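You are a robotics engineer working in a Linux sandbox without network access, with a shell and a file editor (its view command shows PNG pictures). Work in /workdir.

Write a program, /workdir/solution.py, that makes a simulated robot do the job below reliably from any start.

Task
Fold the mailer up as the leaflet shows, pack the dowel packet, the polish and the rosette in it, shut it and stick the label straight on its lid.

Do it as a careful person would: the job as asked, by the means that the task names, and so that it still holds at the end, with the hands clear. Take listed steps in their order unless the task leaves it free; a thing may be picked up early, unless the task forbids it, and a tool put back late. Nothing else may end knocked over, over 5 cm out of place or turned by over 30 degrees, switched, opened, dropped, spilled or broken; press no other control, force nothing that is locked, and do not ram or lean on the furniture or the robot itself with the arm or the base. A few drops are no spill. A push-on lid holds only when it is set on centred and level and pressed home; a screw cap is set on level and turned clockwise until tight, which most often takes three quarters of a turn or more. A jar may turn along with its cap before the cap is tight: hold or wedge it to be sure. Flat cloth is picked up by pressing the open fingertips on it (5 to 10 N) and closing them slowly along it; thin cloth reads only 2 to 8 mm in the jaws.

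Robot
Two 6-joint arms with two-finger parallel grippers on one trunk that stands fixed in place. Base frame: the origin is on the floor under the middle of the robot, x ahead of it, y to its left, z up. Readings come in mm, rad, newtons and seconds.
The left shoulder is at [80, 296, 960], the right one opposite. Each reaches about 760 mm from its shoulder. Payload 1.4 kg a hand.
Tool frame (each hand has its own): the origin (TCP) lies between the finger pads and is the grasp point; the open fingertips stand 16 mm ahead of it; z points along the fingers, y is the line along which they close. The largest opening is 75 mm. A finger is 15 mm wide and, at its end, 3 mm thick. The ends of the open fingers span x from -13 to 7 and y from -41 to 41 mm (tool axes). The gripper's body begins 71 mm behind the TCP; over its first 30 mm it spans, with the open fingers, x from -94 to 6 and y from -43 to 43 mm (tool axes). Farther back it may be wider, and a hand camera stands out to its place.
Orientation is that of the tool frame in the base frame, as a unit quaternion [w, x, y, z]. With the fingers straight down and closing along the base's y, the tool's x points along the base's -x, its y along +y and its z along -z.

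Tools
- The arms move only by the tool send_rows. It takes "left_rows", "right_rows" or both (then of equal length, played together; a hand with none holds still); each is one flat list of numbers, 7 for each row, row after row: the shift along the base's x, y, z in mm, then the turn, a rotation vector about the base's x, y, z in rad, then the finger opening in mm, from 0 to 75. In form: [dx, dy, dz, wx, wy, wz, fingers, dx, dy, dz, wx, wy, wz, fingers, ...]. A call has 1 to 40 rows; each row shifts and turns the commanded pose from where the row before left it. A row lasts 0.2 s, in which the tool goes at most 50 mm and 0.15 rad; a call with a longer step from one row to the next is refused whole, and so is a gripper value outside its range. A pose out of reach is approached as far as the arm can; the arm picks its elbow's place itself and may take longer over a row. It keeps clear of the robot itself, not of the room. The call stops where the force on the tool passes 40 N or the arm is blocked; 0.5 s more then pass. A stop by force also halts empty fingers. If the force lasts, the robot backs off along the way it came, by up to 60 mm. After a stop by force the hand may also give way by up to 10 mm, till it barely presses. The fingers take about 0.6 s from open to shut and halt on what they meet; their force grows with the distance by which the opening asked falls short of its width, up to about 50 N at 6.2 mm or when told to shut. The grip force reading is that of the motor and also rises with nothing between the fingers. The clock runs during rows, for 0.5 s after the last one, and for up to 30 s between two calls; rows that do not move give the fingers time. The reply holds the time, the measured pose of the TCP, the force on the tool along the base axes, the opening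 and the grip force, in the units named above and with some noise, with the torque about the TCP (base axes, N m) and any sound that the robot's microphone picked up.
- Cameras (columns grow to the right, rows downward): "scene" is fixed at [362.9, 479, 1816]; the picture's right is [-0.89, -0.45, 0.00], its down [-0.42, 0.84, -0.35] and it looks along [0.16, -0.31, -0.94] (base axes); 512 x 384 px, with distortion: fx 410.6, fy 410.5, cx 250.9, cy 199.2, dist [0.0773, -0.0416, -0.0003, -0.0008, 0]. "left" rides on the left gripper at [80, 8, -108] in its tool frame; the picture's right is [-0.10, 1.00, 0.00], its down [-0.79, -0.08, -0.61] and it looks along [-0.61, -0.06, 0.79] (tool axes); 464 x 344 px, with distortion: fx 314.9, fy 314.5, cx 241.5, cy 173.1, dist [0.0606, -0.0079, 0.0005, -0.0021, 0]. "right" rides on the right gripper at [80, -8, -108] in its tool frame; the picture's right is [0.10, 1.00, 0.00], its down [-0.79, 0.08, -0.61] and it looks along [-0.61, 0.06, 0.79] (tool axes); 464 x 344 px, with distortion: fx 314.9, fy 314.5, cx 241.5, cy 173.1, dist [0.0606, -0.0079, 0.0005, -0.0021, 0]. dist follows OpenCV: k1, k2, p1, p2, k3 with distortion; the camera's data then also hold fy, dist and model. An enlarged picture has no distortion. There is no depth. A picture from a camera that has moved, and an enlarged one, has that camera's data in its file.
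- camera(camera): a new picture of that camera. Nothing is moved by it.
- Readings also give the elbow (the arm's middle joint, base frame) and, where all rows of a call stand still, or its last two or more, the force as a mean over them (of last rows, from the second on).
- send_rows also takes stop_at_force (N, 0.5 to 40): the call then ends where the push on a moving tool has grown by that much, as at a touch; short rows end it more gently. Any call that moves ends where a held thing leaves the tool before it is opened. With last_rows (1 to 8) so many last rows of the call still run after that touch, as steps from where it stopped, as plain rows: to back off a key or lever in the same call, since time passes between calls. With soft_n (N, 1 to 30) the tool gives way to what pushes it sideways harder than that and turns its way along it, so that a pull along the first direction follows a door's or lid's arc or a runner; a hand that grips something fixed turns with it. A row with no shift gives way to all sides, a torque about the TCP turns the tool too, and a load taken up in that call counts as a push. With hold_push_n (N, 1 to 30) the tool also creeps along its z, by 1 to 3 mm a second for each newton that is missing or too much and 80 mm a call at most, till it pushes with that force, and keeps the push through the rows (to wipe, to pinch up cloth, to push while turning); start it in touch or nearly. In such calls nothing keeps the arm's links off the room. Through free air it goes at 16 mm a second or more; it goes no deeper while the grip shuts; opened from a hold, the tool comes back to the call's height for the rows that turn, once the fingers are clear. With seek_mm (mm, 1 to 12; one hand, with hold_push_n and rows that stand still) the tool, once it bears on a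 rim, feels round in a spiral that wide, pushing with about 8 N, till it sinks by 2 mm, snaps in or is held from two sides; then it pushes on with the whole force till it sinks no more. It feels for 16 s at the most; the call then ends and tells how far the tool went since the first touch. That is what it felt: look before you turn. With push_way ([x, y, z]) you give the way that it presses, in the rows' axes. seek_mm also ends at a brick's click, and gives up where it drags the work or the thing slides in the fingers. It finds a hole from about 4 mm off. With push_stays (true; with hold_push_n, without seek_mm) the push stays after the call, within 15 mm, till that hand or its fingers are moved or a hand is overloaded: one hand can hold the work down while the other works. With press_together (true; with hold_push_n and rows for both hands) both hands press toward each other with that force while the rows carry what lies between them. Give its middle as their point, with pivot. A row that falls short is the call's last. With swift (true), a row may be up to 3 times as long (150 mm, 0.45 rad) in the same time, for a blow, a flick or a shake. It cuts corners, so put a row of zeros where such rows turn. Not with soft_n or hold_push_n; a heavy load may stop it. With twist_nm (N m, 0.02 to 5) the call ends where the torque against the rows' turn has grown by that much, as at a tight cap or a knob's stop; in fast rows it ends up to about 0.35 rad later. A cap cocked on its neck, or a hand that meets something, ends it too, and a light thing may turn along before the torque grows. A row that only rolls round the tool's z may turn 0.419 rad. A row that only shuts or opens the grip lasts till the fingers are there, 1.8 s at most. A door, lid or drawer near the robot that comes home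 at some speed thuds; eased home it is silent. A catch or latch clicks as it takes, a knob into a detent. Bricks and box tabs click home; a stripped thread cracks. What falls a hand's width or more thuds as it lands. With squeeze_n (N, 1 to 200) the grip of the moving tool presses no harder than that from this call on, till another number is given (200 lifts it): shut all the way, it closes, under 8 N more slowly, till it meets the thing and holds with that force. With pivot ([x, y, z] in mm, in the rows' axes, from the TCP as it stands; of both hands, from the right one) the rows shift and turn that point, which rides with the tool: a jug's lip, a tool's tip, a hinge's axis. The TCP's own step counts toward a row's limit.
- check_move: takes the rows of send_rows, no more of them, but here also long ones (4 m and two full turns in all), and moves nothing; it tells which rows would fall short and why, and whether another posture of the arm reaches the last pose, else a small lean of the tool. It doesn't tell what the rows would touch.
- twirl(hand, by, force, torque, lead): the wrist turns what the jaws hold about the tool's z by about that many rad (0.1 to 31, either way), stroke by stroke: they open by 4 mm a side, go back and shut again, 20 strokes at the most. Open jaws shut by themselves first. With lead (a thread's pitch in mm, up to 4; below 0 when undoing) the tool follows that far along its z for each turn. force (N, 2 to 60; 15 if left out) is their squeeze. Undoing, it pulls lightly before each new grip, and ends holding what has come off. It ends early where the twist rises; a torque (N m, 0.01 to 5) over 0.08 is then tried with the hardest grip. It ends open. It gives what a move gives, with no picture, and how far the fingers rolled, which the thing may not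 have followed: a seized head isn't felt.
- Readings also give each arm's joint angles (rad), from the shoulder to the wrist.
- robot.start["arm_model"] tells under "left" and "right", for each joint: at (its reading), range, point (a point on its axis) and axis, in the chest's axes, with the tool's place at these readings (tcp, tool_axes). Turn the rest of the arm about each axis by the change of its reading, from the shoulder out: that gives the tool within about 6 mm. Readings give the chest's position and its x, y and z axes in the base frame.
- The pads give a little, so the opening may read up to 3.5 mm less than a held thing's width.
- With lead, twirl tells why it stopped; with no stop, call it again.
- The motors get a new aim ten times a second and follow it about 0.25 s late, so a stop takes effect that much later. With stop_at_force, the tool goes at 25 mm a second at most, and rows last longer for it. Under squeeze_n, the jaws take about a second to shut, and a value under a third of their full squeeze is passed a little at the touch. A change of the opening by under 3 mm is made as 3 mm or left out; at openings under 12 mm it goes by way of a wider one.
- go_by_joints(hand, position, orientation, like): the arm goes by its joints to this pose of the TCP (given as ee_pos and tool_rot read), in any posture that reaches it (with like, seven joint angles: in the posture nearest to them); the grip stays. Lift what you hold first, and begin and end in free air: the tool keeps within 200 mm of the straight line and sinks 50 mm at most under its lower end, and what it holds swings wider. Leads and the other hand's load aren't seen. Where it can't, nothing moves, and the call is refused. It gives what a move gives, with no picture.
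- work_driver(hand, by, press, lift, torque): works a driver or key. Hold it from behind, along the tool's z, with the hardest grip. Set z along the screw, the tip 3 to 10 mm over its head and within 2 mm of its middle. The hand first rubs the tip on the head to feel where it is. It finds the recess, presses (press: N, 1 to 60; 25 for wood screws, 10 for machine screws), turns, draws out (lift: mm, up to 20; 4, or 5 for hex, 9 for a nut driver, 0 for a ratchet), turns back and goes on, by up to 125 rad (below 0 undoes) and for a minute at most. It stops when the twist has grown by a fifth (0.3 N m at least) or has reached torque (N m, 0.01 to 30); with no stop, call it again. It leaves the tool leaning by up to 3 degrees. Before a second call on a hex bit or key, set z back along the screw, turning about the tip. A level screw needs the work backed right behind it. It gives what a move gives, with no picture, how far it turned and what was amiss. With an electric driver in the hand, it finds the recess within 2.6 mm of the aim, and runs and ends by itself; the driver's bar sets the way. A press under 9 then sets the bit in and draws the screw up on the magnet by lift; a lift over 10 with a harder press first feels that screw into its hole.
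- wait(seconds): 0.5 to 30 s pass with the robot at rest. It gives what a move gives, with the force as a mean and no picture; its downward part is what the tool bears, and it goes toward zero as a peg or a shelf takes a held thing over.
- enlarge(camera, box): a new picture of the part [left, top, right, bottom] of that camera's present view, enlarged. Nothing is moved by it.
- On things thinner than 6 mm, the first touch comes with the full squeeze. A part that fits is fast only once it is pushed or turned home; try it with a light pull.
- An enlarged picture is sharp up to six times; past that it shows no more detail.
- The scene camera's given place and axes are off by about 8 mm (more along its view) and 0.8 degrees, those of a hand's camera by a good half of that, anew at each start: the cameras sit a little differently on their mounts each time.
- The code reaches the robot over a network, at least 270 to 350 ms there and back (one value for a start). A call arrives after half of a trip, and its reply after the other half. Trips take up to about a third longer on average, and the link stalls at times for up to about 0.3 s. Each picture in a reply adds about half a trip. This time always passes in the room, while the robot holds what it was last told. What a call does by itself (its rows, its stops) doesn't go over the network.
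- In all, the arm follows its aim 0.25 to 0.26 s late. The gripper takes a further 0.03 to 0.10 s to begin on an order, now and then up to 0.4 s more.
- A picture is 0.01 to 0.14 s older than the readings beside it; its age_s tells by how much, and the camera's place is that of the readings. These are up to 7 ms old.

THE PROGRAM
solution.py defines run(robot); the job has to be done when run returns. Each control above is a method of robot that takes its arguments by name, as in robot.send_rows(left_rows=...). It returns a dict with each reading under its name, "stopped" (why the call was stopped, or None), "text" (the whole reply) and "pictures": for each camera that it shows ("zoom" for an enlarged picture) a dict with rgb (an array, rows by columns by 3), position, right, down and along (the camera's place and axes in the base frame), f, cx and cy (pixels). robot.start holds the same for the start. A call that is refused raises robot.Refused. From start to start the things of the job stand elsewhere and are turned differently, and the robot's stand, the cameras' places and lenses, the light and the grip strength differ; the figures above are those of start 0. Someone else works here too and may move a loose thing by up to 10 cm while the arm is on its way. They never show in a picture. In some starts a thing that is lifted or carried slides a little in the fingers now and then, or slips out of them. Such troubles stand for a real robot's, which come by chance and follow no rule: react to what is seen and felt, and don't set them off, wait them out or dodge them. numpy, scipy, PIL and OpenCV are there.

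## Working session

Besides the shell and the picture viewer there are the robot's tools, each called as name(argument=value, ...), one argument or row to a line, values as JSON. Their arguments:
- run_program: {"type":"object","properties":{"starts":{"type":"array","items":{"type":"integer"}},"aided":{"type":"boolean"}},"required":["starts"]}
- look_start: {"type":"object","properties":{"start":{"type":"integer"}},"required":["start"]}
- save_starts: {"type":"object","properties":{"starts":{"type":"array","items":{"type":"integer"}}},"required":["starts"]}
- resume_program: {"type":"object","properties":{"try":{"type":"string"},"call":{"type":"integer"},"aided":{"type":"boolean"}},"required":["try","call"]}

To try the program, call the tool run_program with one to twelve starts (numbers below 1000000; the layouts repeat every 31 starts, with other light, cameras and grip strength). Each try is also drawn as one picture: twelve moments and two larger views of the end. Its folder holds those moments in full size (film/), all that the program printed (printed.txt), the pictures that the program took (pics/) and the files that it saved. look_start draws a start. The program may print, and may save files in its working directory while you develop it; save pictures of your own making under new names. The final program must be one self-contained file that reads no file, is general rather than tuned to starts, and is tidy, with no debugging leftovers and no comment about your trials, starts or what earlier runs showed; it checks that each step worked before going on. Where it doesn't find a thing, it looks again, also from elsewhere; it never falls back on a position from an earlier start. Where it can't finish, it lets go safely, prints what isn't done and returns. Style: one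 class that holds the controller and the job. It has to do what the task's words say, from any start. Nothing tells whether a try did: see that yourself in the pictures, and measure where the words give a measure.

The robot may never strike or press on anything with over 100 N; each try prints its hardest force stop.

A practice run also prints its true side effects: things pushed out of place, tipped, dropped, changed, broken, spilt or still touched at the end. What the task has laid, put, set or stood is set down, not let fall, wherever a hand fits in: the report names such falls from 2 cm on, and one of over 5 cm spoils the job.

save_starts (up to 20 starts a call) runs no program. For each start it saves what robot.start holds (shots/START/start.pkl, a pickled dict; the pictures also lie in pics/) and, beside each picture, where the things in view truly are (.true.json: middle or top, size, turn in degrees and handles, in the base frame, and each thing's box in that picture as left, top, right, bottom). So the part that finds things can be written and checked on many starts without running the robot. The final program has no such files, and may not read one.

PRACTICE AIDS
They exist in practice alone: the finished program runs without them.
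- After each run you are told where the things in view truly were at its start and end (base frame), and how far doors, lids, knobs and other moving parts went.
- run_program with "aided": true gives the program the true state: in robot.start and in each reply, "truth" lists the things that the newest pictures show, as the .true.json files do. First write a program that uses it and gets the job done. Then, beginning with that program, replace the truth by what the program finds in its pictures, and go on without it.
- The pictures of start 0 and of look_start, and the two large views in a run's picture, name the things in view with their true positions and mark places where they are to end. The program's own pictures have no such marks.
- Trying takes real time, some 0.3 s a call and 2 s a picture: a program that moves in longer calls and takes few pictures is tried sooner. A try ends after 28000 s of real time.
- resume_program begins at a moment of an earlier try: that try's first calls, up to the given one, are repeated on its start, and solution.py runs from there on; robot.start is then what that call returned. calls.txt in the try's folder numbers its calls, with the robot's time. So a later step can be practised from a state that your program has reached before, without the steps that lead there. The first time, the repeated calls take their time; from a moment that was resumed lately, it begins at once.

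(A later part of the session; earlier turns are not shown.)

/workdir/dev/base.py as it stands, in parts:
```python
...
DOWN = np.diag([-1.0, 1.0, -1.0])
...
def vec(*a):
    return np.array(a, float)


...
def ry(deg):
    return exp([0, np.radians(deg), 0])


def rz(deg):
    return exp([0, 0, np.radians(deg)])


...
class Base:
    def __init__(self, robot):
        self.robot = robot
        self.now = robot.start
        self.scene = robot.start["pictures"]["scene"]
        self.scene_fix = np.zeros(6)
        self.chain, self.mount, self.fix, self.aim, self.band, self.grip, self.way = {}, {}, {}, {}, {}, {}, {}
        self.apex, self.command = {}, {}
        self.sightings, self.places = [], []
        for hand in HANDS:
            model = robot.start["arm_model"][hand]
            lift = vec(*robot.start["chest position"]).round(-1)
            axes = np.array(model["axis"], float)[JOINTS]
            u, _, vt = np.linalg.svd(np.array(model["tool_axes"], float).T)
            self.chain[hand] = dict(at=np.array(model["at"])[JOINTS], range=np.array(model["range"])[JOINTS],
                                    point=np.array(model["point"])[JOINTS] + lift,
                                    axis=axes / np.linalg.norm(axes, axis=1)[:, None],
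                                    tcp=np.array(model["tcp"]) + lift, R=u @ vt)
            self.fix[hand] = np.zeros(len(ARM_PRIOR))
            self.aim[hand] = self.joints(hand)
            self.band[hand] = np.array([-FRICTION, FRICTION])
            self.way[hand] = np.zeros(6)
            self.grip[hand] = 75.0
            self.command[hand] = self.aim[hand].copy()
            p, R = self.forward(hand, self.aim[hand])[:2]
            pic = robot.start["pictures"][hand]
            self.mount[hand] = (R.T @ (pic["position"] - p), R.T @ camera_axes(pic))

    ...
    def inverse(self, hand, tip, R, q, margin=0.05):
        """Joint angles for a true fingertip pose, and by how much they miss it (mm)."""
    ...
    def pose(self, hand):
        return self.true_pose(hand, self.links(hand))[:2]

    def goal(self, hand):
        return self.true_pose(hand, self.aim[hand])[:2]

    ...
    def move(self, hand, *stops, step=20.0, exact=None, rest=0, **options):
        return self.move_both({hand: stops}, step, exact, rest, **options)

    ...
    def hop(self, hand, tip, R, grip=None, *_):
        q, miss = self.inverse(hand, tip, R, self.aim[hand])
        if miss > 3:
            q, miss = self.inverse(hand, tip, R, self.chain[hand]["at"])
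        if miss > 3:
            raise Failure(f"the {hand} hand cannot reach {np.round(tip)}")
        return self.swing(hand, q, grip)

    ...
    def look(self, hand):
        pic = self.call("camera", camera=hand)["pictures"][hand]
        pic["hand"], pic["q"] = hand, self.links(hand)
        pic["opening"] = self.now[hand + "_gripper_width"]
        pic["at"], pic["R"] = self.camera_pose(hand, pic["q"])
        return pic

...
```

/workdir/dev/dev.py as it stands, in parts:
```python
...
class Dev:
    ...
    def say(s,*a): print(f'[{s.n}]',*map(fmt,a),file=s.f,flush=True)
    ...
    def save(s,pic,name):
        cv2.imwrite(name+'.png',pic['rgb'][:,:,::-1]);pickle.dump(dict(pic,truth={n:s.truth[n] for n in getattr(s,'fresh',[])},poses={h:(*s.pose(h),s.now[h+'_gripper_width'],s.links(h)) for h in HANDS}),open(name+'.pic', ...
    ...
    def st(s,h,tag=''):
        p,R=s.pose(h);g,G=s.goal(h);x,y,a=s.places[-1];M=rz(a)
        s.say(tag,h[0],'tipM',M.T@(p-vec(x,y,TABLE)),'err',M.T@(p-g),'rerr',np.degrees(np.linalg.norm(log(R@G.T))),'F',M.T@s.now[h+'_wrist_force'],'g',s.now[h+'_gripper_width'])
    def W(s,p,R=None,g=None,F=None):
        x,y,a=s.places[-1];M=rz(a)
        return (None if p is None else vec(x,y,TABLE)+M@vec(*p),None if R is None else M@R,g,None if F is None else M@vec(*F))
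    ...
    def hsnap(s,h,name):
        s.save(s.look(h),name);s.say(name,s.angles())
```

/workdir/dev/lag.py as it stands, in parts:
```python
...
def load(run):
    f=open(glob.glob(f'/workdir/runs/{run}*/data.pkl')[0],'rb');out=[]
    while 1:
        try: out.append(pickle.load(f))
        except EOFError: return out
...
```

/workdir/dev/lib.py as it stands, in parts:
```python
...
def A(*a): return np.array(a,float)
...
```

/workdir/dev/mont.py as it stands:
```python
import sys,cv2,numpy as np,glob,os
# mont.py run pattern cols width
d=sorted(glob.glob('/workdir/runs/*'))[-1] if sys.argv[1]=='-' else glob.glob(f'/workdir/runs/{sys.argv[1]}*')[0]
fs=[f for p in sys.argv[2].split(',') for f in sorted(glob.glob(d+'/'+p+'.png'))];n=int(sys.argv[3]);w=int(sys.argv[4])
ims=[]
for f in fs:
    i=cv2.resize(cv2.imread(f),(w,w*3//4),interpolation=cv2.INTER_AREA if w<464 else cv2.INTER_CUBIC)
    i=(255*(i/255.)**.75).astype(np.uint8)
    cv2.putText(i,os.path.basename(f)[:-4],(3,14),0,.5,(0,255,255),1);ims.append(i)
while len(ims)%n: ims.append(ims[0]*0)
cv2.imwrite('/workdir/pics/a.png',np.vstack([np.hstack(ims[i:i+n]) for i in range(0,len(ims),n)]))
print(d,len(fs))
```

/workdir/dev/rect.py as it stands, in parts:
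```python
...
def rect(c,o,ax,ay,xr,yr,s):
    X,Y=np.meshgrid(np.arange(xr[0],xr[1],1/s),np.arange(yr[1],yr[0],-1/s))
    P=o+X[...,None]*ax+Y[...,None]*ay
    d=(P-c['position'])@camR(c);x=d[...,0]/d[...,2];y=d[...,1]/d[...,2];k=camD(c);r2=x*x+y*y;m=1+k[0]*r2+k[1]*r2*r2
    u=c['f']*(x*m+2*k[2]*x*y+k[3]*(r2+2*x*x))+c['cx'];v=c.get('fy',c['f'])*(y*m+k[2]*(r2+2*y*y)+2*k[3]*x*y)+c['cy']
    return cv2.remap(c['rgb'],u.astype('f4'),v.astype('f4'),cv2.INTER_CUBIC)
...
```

```bash
cd /workdir; python3 - <<'E'
import json,sys
sys.path.insert(0,'dev')
from rect import *
t=json.load(open('/workdir/shots/3/pics/000_scene.true.json'))
print(list(t)); 
for k,v in t.items():
    if isinstance(v,list):
        for x in v[:3]: print(json.dumps(x)[:400])
ims=[]
for s in range(31):
    c=pickle.load(open(f'shots/{s}/start.pkl','rb'))['pictures']['scene']
    im=rect(c,A(0,0,740),A(0,-1,0),A(1,0,0),(-700,450),(50,950),0.33)
    im=(255*(im/255.)**.8).astype(np.uint8)
    for x in (200,300,400): cv2.line(im,(0,int((950-x)*.33)),(12,int((950-x)*.33)),(255,255,0),1)
    for y in (300,-300): cv2.circle(im,(int((700-y)*.33),int((950-60)*.33)),int(495*.33),(0,255,255),1)
    cv2.putText(im,str(s),(3,16),0,.6,(255,255,0),2);ims.append(im)
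ims.append(ims[0]*0)
for n,f in((0,'a'),(16,'b')):
    cv2.imwrite(f'pics/{f}.png',np.vstack([np.hstack(ims[i:i+4]) for i in range(n,n+16,4)])[:,:,::-1])
E
```

```text
['time_s', 'things']
{"name": "mailer", "centre": [510.0, 268.0, 741.0], "size": [186.0, 103.0, 3.0], "yaw": -115.0, "tilt": 0, "foot_top_z": [740.0, 743.0], "box": [185, 205, 242, 239]}
{"name": "dowel packet", "centre": [416.0, -77.0, 750.0], "size": [56.0, 36.0, 20.0], "yaw": 24.0, "tilt": 0, "foot_top_z": [740.0, 760.0], "box": [304, 186, 324, 204]}
{"name": "mailer inside", "top": [514.0, 266.0, 743.0], "size": [142.0, 76.0], "yaw": -115.0}
```

View /workdir/pics/a.png

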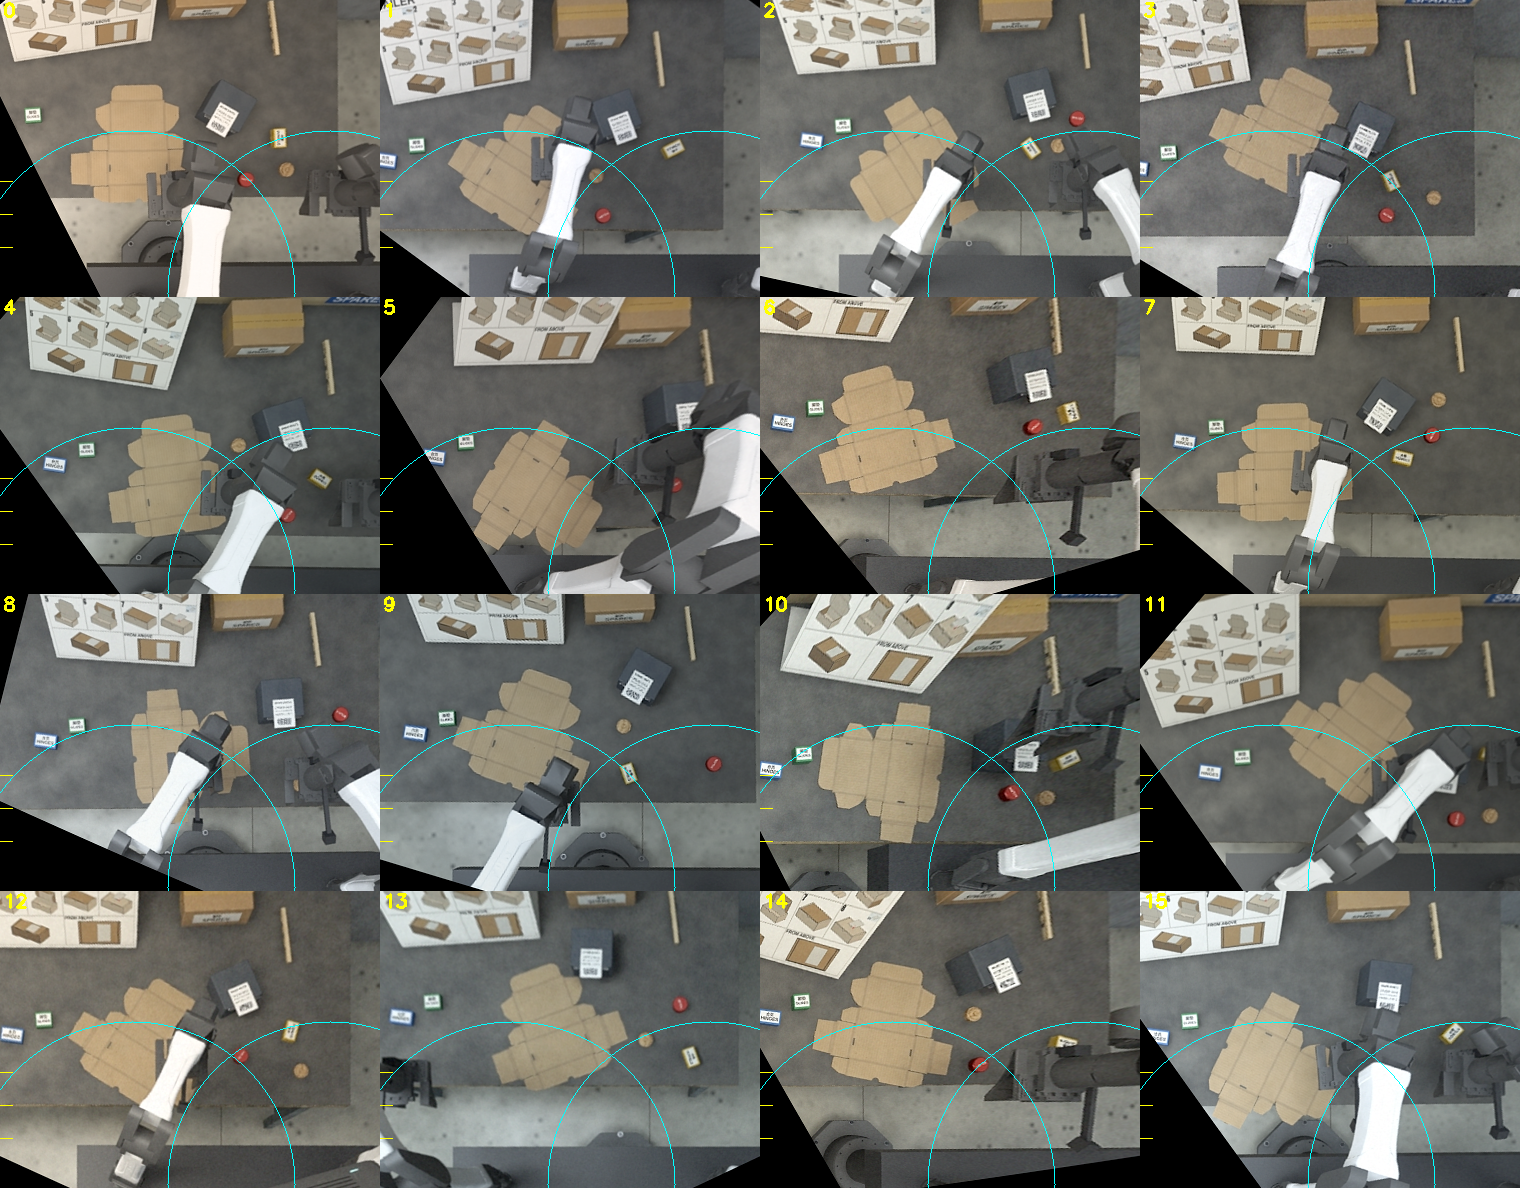

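View /workdir/pics/b.png

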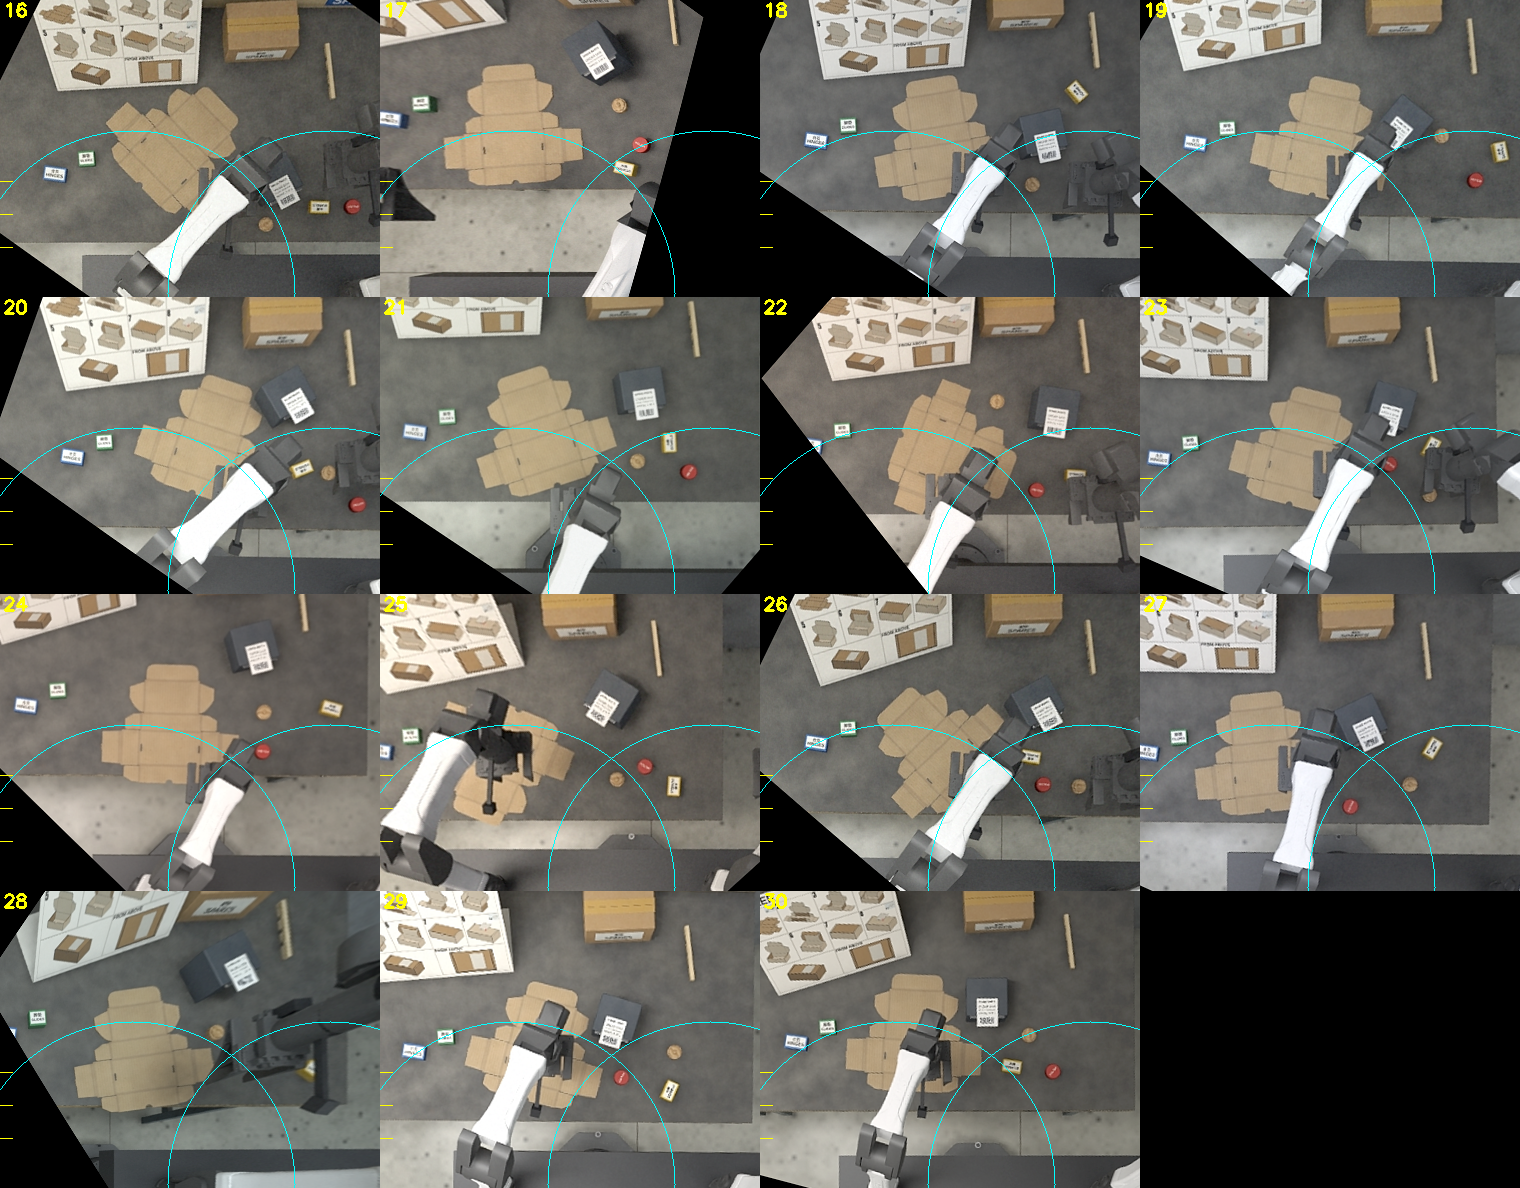

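```bash
cd /workdir; cat > solution.py <<'E'
import sys; sys.path.insert(0,'/workdir/dev')
from dev import *
class J(Dev,Base): pass
def run(robot):
    b=J(robot,('016',102))
    D=rz(90)@DOWN
    y=-72
    def arc(a,r,t,dz=0): return b.W((-89.7-r*np.cos(np.radians(a)),y,1.5+dz+r*np.sin(np.radians(a))),ry(-t)@D)
    b.move('left',arc(30,65,10),arc(60,65,0),arc(120,65,0),arc(120,34,0))
    for i,a in enumerate((75,50,30,10)):
        way=[arc(u,34,0) for u in np.linspace(120,a,6)]
        b.move('left',*way,step=6);b.st('left');b.hsnap('left',f'k{i}a')
        b.move('left',*way[::-1],step=8);b.hsnap('left',f'k{i}b')
    b.move('left',b.W((-70,-72,100)))
    b.move('right',(b.goal('right')[0]+[0,0,120],));b.hop('right',vec(300,-420,960),DOWN,75)
    def where(tag):
        b.save(b.look('left'),tag);t=b.truth['mailer inside'];b.say(tag,t['top'],t['yaw'],b.pose('left')[0],b.now['left_wrist_force'])
    p=b.W((0,60,3))[0];R=rz(20)@DOWN
    b.hop('left',p+[0,0,100],R,75);b.move('left',(p+[0,0,10],),exact=1);b.move('left',(p,),step=4);where('d0')
    for i,(d,a,F) in enumerate([((-60,40,0),0,5),((-60,100,0),0,8),((-60,100,0),30,8),((-30,60,0),0,5),((0,20,0),-30,3)]):
        b.move('left',(None,None,None,vec(0,0,-F)),(p+d,rz(a)@R,None,vec(0,0,-F)),step=6,rest=2);b.say('goal',p+d,a);where(f'd{i+1}')
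    b.move('left',(b.goal('left')[0]+[0,0,60],));where('d9')
E
python3 - <<'E'
import sys,pickle;sys.path.insert(0,'dev')
from base import *
np.set_printoptions(precision=1,suppress=True,linewidth=200)
class R: start=pickle.load(open('shots/20/start.pkl','rb'))
b=Base(R)
c=b.chain['left'];print(np.degrees(c['range']),np.degrees(c['at']));print(c['point'],c['axis'],c['tcp'],c['R'])
for z in (742,800,850,900,950):
    out=[]
    for t in (-30,-15,0,15,30,45,60,90):
        ok=[]
        for r in range(100,800,10):
            p=vec(60+r,300,z);q,m=b.inverse('left',p,ry(-t)@DOWN,np.array([0,.3,1.5,1.2,1.57,0]))
            if m<1: ok.append(r)
        out.append((t,ok[0],ok[-1]) if ok else None)
    print(z,out)
E
```

```text
[[-148.  173.]
 [ -88.  118.]
 [   2.  175.]
 [ -88.   88.]
 [   2.  178.]
 [-118.  118.]] [44.6 17.4 90.  72.2 89.1 43.6]
[[  60.   300.   919.1]
 [  74.2  285.9  960. ]
 [ 130.4  230.5 1211.9]
 [ 309.6   53.7 1195.8]
 [ 338.1   25.6 1122.1]
 [ 309.7   52.8 1086.5]] [[ 0.   0.  -1. ]
 [ 0.7  0.7  0. ]
 [ 0.7  0.7  0. ]
 [ 0.7  0.7  0. ]
 [ 0.7 -0.7  0. ]
 [ 0.   0.   1. ]] [264.8  51.4 955.8] [[-1.  0. -0.]
 [ 0.  1. -0.]
 [ 0. -0. -1.]]
742 [(-30, 100, 340), (-15, 100, 420), (0, 100, 490), (15, 140, 550), (30, 210, 620), (45, 270, 680), (60, 350, 730), (90, 620, 760)]
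800 [(-30, 100, 310), (-15, 100, 400), (0, 100, 480), (15, 100, 550), (30, 170, 620), (45, 260, 680), (60, 320, 730), (90, 600, 770)]
850 [(-30, 100, 280), (-15, 100, 370), (0, 100, 460), (15, 100, 530), (30, 100, 600), (45, 150, 670), (60, 310, 730), (90, 560, 780)]
900 [(-30, 100, 210), (-15, 100, 330), (0, 100, 430), (15, 100, 520), (30, 100, 590), (45, 130, 660), (60, 200, 720), (90, 500, 790)]
950 [None, (-15, 100, 240), (0, 100, 390), (15, 100, 490), (30, 100, 570), (45, 100, 640), (60, 180, 710), (90, 370, 790)]
```

resume_program(
  try="016_start20",
  call=102,
  aided=true,
)

```text
start 20: the program crashed; ended at 381 s after 20 calls; force stops 0; side effects: none; picture: runs/017_start20/film.png
truly, at the start (base frame, mm): mailer middle [453.0, 93.0, 741.0], turned -108.0 degrees; dowel packet middle [427.0, -198.0, 750.0], turned 113.0 degrees; mailer inside top [456.0, 92.0, 743.0], turned -108.0 degrees; polish middle [323.0, -365.0, 749.0], turned -75.0 degrees; rosette middle [418.0, -281.0, 749.0], turned 3.0 degrees; label middle [587.0, -159.0, 815.0], turned -59.0 degrees; mailer right front ear middle [346.0, 10.0, 741.0], turned to -0.0 degrees (shut 90.0, open 0.0); mailer front wall middle [378.0, 117.0, 741.0], turned to 0.0 degrees (shut 90.0, open 0.0); mailer right outer wall middle [416.0, -21.0, 741.0], turned to -0.0 degrees (shut 90.0, open 0.0); mailer right wall top middle [407.0, -49.0, 741.0], turned to -0.0 degrees (shut 90.0, open 0.0); mailer right inner wall middle [398.0, -77.0, 741.0], turned to 0.0 degrees (shut 90.0, open 0.0); mailer left front ear middle [413.0, 224.0, 741.0], turned to -0.0 degrees (shut 90.0, open 0.0); mailer right back ear middle [492.0, -37.0, 741.0], turned to 0.0 degrees (shut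 90.0, open 0.0); mailer back wall middle [527.0, 70.0, 741.0], turned to -0.0 degrees (shut 90.0, open 0.0); mailer left outer wall middle [489.0, 208.0, 741.0], turned to -0.0 degrees (shut 90.0, open 0.0); label feeder middle [624.0, -137.0, 777.0], turned -59.0 degrees
truly, at the end (base frame, mm): mailer middle [455.0, 95.0, 742.0], turned -108.0 degrees; dowel packet middle [427.0, -198.0, 750.0], turned 113.0 degrees; mailer inside top [459.0, 93.0, 743.0], turned -108.0 degrees; polish middle [323.0, -365.0, 749.0], turned -75.0 degrees; rosette middle [418.0, -281.0, 749.0], turned 3.0 degrees; label middle [587.0, -159.0, 815.0], turned -59.0 degrees; mailer left front ear middle [416.0, 221.0, 755.0], turned to 37.5 degrees (shut 90.0, open 0.0); mailer front wall middle [381.0, 119.0, 742.0], turned to 0.0 degrees (shut 90.0, open 0.0); mailer left outer wall middle [492.0, 209.0, 742.0], turned to -0.0 degrees (shut 90.0, open 0.0); mailer left wall top middle [502.0, 237.0, 742.0], turned to -0.0 degrees (shut 90.0, open 0.0); mailer left inner wall middle [511.0, 265.0, 742.0], turned to 0.0 degrees (shut 90.0, open 0.0); mailer left back ear middle [563.0, 178.0, 742.0], turned to -0.0 degrees (shut 90.0, open 0.0); mailer back wall middle [529.0, 70.0, 742.0], turned to -0.0 degrees (shut 90.0, open 0.0); mailer right front ear middle [347.0, 12.0, 742.0], turned to 0.2 degrees (shut 90.0, open 0.0); mailer right outer wall middle [418.0, -19.0, 742.0], turned to 0.2 degrees (shut 90.0, open 0.0); glide packet middle [500.0, 390.0, 750.0], turned -86.0 degrees
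truly, parts that move: mailer right front ear turns from 90 (shut) to 0 (open) degrees: -0 at the start, -0 to 0.2 on the way, 0.2 at the end; mailer front wall turns from 90 (shut) to 0 (open) degrees: 0 at the start, 0 to 0.1 on the way, 0 at the end; mailer right outer wall turns from 90 (shut) to 0 (open) degrees: -0 at the start, -0 to 0.2 on the way, 0.2 at the end; mailer right wall top turns from 90 (shut) to 0 (open) degrees: -0 at the start, -0 to -0 on the way, -0 at the end; mailer right inner wall turns from 90 (shut) to 0 (open) degrees: 0 at the start, 0 to 0 on the way, -0 at the end; mailer left front ear turns from 90 (shut) to 0 (open) degrees: -0 at the start, -0 to 170.7 on the way, 37.5 at the end; mailer right back ear turns from 90 (shut) to 0 (open) degrees: 0 at the start, 0 to 0.2 on the way, 0.2 at the end; mailer back wall turns from 90 (shut) to 0 (open) degrees: -0 at the start, -0 to -0 on the way, -0 at the end
Traceback (most recent call last):
  File "solution.py", line 19, in run
    b.hop('left',p+[0,0,100],R,75);b.move('left',(p+[0,0,10],),exact=1);b.move('left',(p,),step=4);where('d0')
    ~~~~~^^^^^^^^^^^^^^^^^^^^^^^^^
  File "/workdir/dev/base.py", line 325, in hop
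    raise Failure(f"the {hand} hand cannot reach {np.round(tip)}")
base.Failure: the left hand cannot reach [504.  71. 843.]
```

```bash
cd /workdir; cat $(ls -d runs/* | tail -1)/log.txt | cut -c1-200
```

```text
[104]  l tipM [-97.7, -75.5, 32.0] err [0.8, -3.5, -2.3] rerr 0.3 F [0.1, -1.5, 0.5] g 0.0
[105] k0a rfe=0 row=0 lfe=72 rbe=0
[107] k0b rfe=0 row=0 lfe=74 rbe=0
[108]  l tipM [-109.4, -76.9, 26.9] err [2.2, -4.9, -0.7] rerr 0.8 F [0.8, -2.3, 1.8] g 0.0
[109] k1a rfe=0 row=0 lfe=49 rbe=0
[111] k1b rfe=0 row=0 lfe=74 rbe=0
[112]  l tipM [-117.1, -75.4, 18.5] err [2.1, -3.4, 0.0] rerr 0.6 F [0.6, -0.0, 1.4] g 0.0
[113] k2a rfe=0 row=0 lfe=29 rbe=0
[115] k2b rfe=0 row=0 lfe=58 rbe=0
[116]  l tipM [-122.2, -73.8, 7.7] err [1.0, -1.8, 0.3] rerr 0.4 F [-0.2, 0.2, 1.1] g 0.0
[117] k3a rfe=0 row=0 lfe=8 rbe=0
[119] k3b rfe=0 row=0 lfe=37 rbe=0
```

```bash
cd /workdir; cat > solution.py <<'E'
import sys; sys.path.insert(0,'/workdir/dev')
from dev import *
class J(Dev,Base): pass
def run(robot):
    b=J(robot,('009',44))
    def where(tag):
        b.save(b.look('left'),tag);t=b.truth['mailer inside'];p,R=b.pose('left');a=t['yaw']
        b.say(tag,t['top'],a,'tip',p,'in M',rz(a).T@(p-t['top']),'yaw rel',np.degrees(np.arctan2(R[1,0],R[0,0]))-a,b.now['left_wrist_force'],b.now['left_moment']*10)
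    p=b.W((-30,10,3))[0];R=rz(-70)@DOWN
    b.hop('left',p+[0,0,100],R,75);b.move('left',(p+[0,0,10],),exact=1);b.move('left',(p,),step=4);where('d0')
    for i,(d,a,F) in enumerate([((-60,20,0),0,4),((-100,20,0),30,4),((-100,20,0),60,7),((-100,20,0),108,7),((-100,60,0),108,2),((-100,20,0),90,2)]):
        b.move('left',(None,None,None,vec(0,0,-F)),(p+d,rz(a)@R,None,vec(0,0,-F)),step=8,rest=2);b.say('goal',p+d,a);where(f'd{i+1}')
    b.move('left',(b.goal('left')[0]+[0,0,60],));where('d9')
E
```

```text
(no output)
```

resume_program(
  try="009_start20",
  call=44,
  aided=true,
)

```text
start 20: the program ran to its end; ended at 151 s after 21 calls; force stops 0; side effects: none; picture: runs/018_start20/film.png
truly, at the start (base frame, mm): mailer middle [453.0, 93.0, 741.0], turned -108.0 degrees; dowel packet middle [427.0, -198.0, 750.0], turned 113.0 degrees; mailer inside top [456.0, 92.0, 743.0], turned -108.0 degrees; polish middle [323.0, -365.0, 749.0], turned -75.0 degrees; rosette middle [418.0, -281.0, 749.0], turned 3.0 degrees; label middle [587.0, -159.0, 815.0], turned -59.0 degrees; mailer right front ear middle [346.0, 10.0, 741.0], turned to -0.0 degrees (shut 90.0, open 0.0); mailer front wall middle [378.0, 117.0, 741.0], turned to 0.0 degrees (shut 90.0, open 0.0); mailer right outer wall middle [416.0, -21.0, 741.0], turned to -0.0 degrees (shut 90.0, open 0.0); mailer right wall top middle [407.0, -49.0, 741.0], turned to -0.0 degrees (shut 90.0, open 0.0); mailer right inner wall middle [398.0, -77.0, 741.0], turned to 0.0 degrees (shut 90.0, open 0.0); mailer left front ear middle [413.0, 224.0, 741.0], turned to -0.0 degrees (shut 90.0, open 0.0); mailer right back ear middle [492.0, -37.0, 741.0], turned to 0.0 degrees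 (shut 90.0, open 0.0); mailer back wall middle [527.0, 70.0, 741.0], turned to -0.0 degrees (shut 90.0, open 0.0); mailer left outer wall middle [489.0, 208.0, 741.0], turned to -0.0 degrees (shut 90.0, open 0.0); label feeder middle [624.0, -137.0, 777.0], turned -59.0 degrees
truly, at the end (base frame, mm): mailer middle [420.0, 97.0, 742.0], turned -105.0 degrees; dowel packet middle [427.0, -198.0, 750.0], turned 113.0 degrees; polish middle [323.0, -365.0, 749.0], turned -75.0 degrees; rosette middle [418.0, -281.0, 749.0], turned 3.0 degrees; label middle [587.0, -159.0, 815.0], turned -59.0 degrees; mailer front wall middle [345.0, 117.0, 742.0], turned to 0.0 degrees (shut 90.0, open 0.0); mailer left front ear middle [375.0, 225.0, 742.0], turned to 0.0 degrees (shut 90.0, open 0.0); mailer left outer wall middle [451.0, 213.0, 742.0], turned to 0.0 degrees (shut 90.0, open 0.0); mailer left wall top middle [459.0, 242.0, 742.0], turned to 0.0 degrees (shut 90.0, open 0.0); mailer back wall middle [495.0, 77.0, 742.0], turned to -0.0 degrees (shut 90.0, open 0.0); mailer right front ear middle [317.0, 8.0, 742.0], turned to 0.0 degrees (shut 90.0, open 0.0); mailer right outer wall middle [389.0, -19.0, 742.0], turned to 0.0 degrees (shut 90.0, open 0.0); mailer left back ear middle [523.0, 186.0, 742.0], turned to 0.0 degrees (shut 90.0, open 0.0); mailer left inner wall middle [466.0, 270.0, 742.0], turned to 0.0 degrees (shut 90.0, open 0.0); mailer right wall top middle [381.0, -48.0, 742.0], turned to 0.0 degrees (shut 90.0, open 0.0); mailer right back ear middle [465.0, -31.0, 742.0], turned to 0.0 degrees (shut 90.0, open 0.0)
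truly, parts that move: mailer right front ear turns from 90 (shut) to 0 (open) degrees: -0 at the start, -0 to -0 on the way, 0 at the end; mailer front wall turns from 90 (shut) to 0 (open) degrees: 0 at the start, 0 to 0 on the way, 0 at the end; mailer right outer wall turns from 90 (shut) to 0 (open) degrees: -0 at the start, -0 to -0 on the way, 0 at the end; mailer right wall top turns from 90 (shut) to 0 (open) degrees: -0 at the start, -0 to -0 on the way, 0 at the end; mailer right inner wall turns from 90 (shut) to 0 (open) degrees: 0 at the start, 0 to 0 on the way, 0 at the end; mailer left front ear turns from 90 (shut) to 0 (open) degrees: -0 at the start, -0 to -0 on the way, 0 at the end; mailer right back ear turns from 90 (shut) to 0 (open) degrees: 0 at the start, 0 to 0 on the way, 0 at the end; mailer back wall turns from 90 (shut) to 0 (open) degrees: -0 at the start, -0 to -0 on the way, -0 at the end
```

```bash
cd /workdir; cat $(ls -d runs/* | tail -1)/log.txt | cut -c1-200
```

```text
[51] d0 [456.0, 92.0, 743.0] -108.0 tip [465.7, 113.9, 746.6] in M [-23.8, 2.4, 3.6] yaw rel 218.1 [0.2, 0.1, 2.0] [-0.02, -0.02, 0.01, -0.02, -0.02, 0.01, -0.02, -0.02, 0.01, -0.02, -0.02, 0.01, -0.0
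[52] goal [405.8, 134.8, 743.0] 0
[53] d1 [426.0, 105.0, 743.0] -107.0 tip [413.1, 133.0, 742.8] in M [-23.0, -20.5, -0.2] yaw rel 216.7 [4.1, -0.9, 1.3] [0.0, 0.13, -0.02, 0.0, 0.13, -0.02, 0.0, 0.13, -0.02, 0.0, 0.13, -0.02, 0.0, 0.
[54] goal [365.8, 134.8, 743.0] 30
[55] d2 [405.0, 100.0, 743.0] -105.0 tip [370.1, 136.9, 742.8] in M [-26.7, -43.3, -0.2] yaw rel 244.7 [2.6, 0.7, 3.7] [-0.11, 0.06, -0.1, -0.11, 0.06, -0.1, -0.11, 0.06, -0.1, -0.11, 0.06, -0.1, -0.1
[56] goal [365.8, 134.8, 743.0] 60
[57] d3 [405.0, 100.0, 743.0] -105.0 tip [352.8, 143.5, 742.8] in M [-28.5, -61.7, -0.2] yaw rel 274.0 [1.0, -0.7, 6.7] [-0.27, 0.02, -0.09, -0.27, 0.02, -0.09, -0.27, 0.02, -0.09, -0.27, 0.02, -0.09,
[58] goal [365.8, 134.8, 743.0] 108
[59] d4 [417.0, 102.0, 743.0] -104.0 tip [340.6, 134.7, 744.2] in M [-13.3, -82.0, 1.2] yaw rel -39.5 [-1.4, -0.3, 4.5] [-0.09, -0.16, -0.06, -0.09, -0.16, -0.06, -0.09, -0.16, -0.06, -0.09, -0.16, -0
[60] goal [365.8, 174.8, 743.0] 108
[61] d5 [426.0, 113.0, 743.0] -106.0 tip [362.8, 171.4, 742.8] in M [-38.8, -76.8, -0.2] yaw rel -35.8 [1.8, -0.7, -0.7] [-0.03, 0.02, 0.02, -0.03, 0.02, 0.02, -0.03, 0.02, 0.02, -0.03, 0.02, 0.02, -0
[62] goal [365.8, 134.8, 743.0] 90
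[63] d6 [424.0, 96.0, 743.0] -105.0 tip [368.1, 138.2, 742.9] in M [-26.3, -64.9, -0.1] yaw rel -54.3 [-0.2, 1.3, 2.3] [-0.1, -0.13, 0.04, -0.1, -0.13, 0.04, -0.1, -0.13, 0.04, -0.1, -0.13, 0.04, -0.1
[65] d9 [424.0, 96.0, 743.0] -105.0 tip [366.9, 134.5, 800.6] in M [-22.4, -65.1, 57.6] yaw rel -55.0 [0.2, 0.8, -1.3] [0.0, -0.03, 0.03, 0.0, -0.03, 0.03, 0.0, -0.03, 0.03, 0.0, -0.03, 0.03, 0.0, -0.
```

```bash
cd /workdir; python3 dev/mont.py 016 'c,k1a,k2b,k5a,k5b,o' 3 520
```

```text
/workdir/runs/016_start20 6
```

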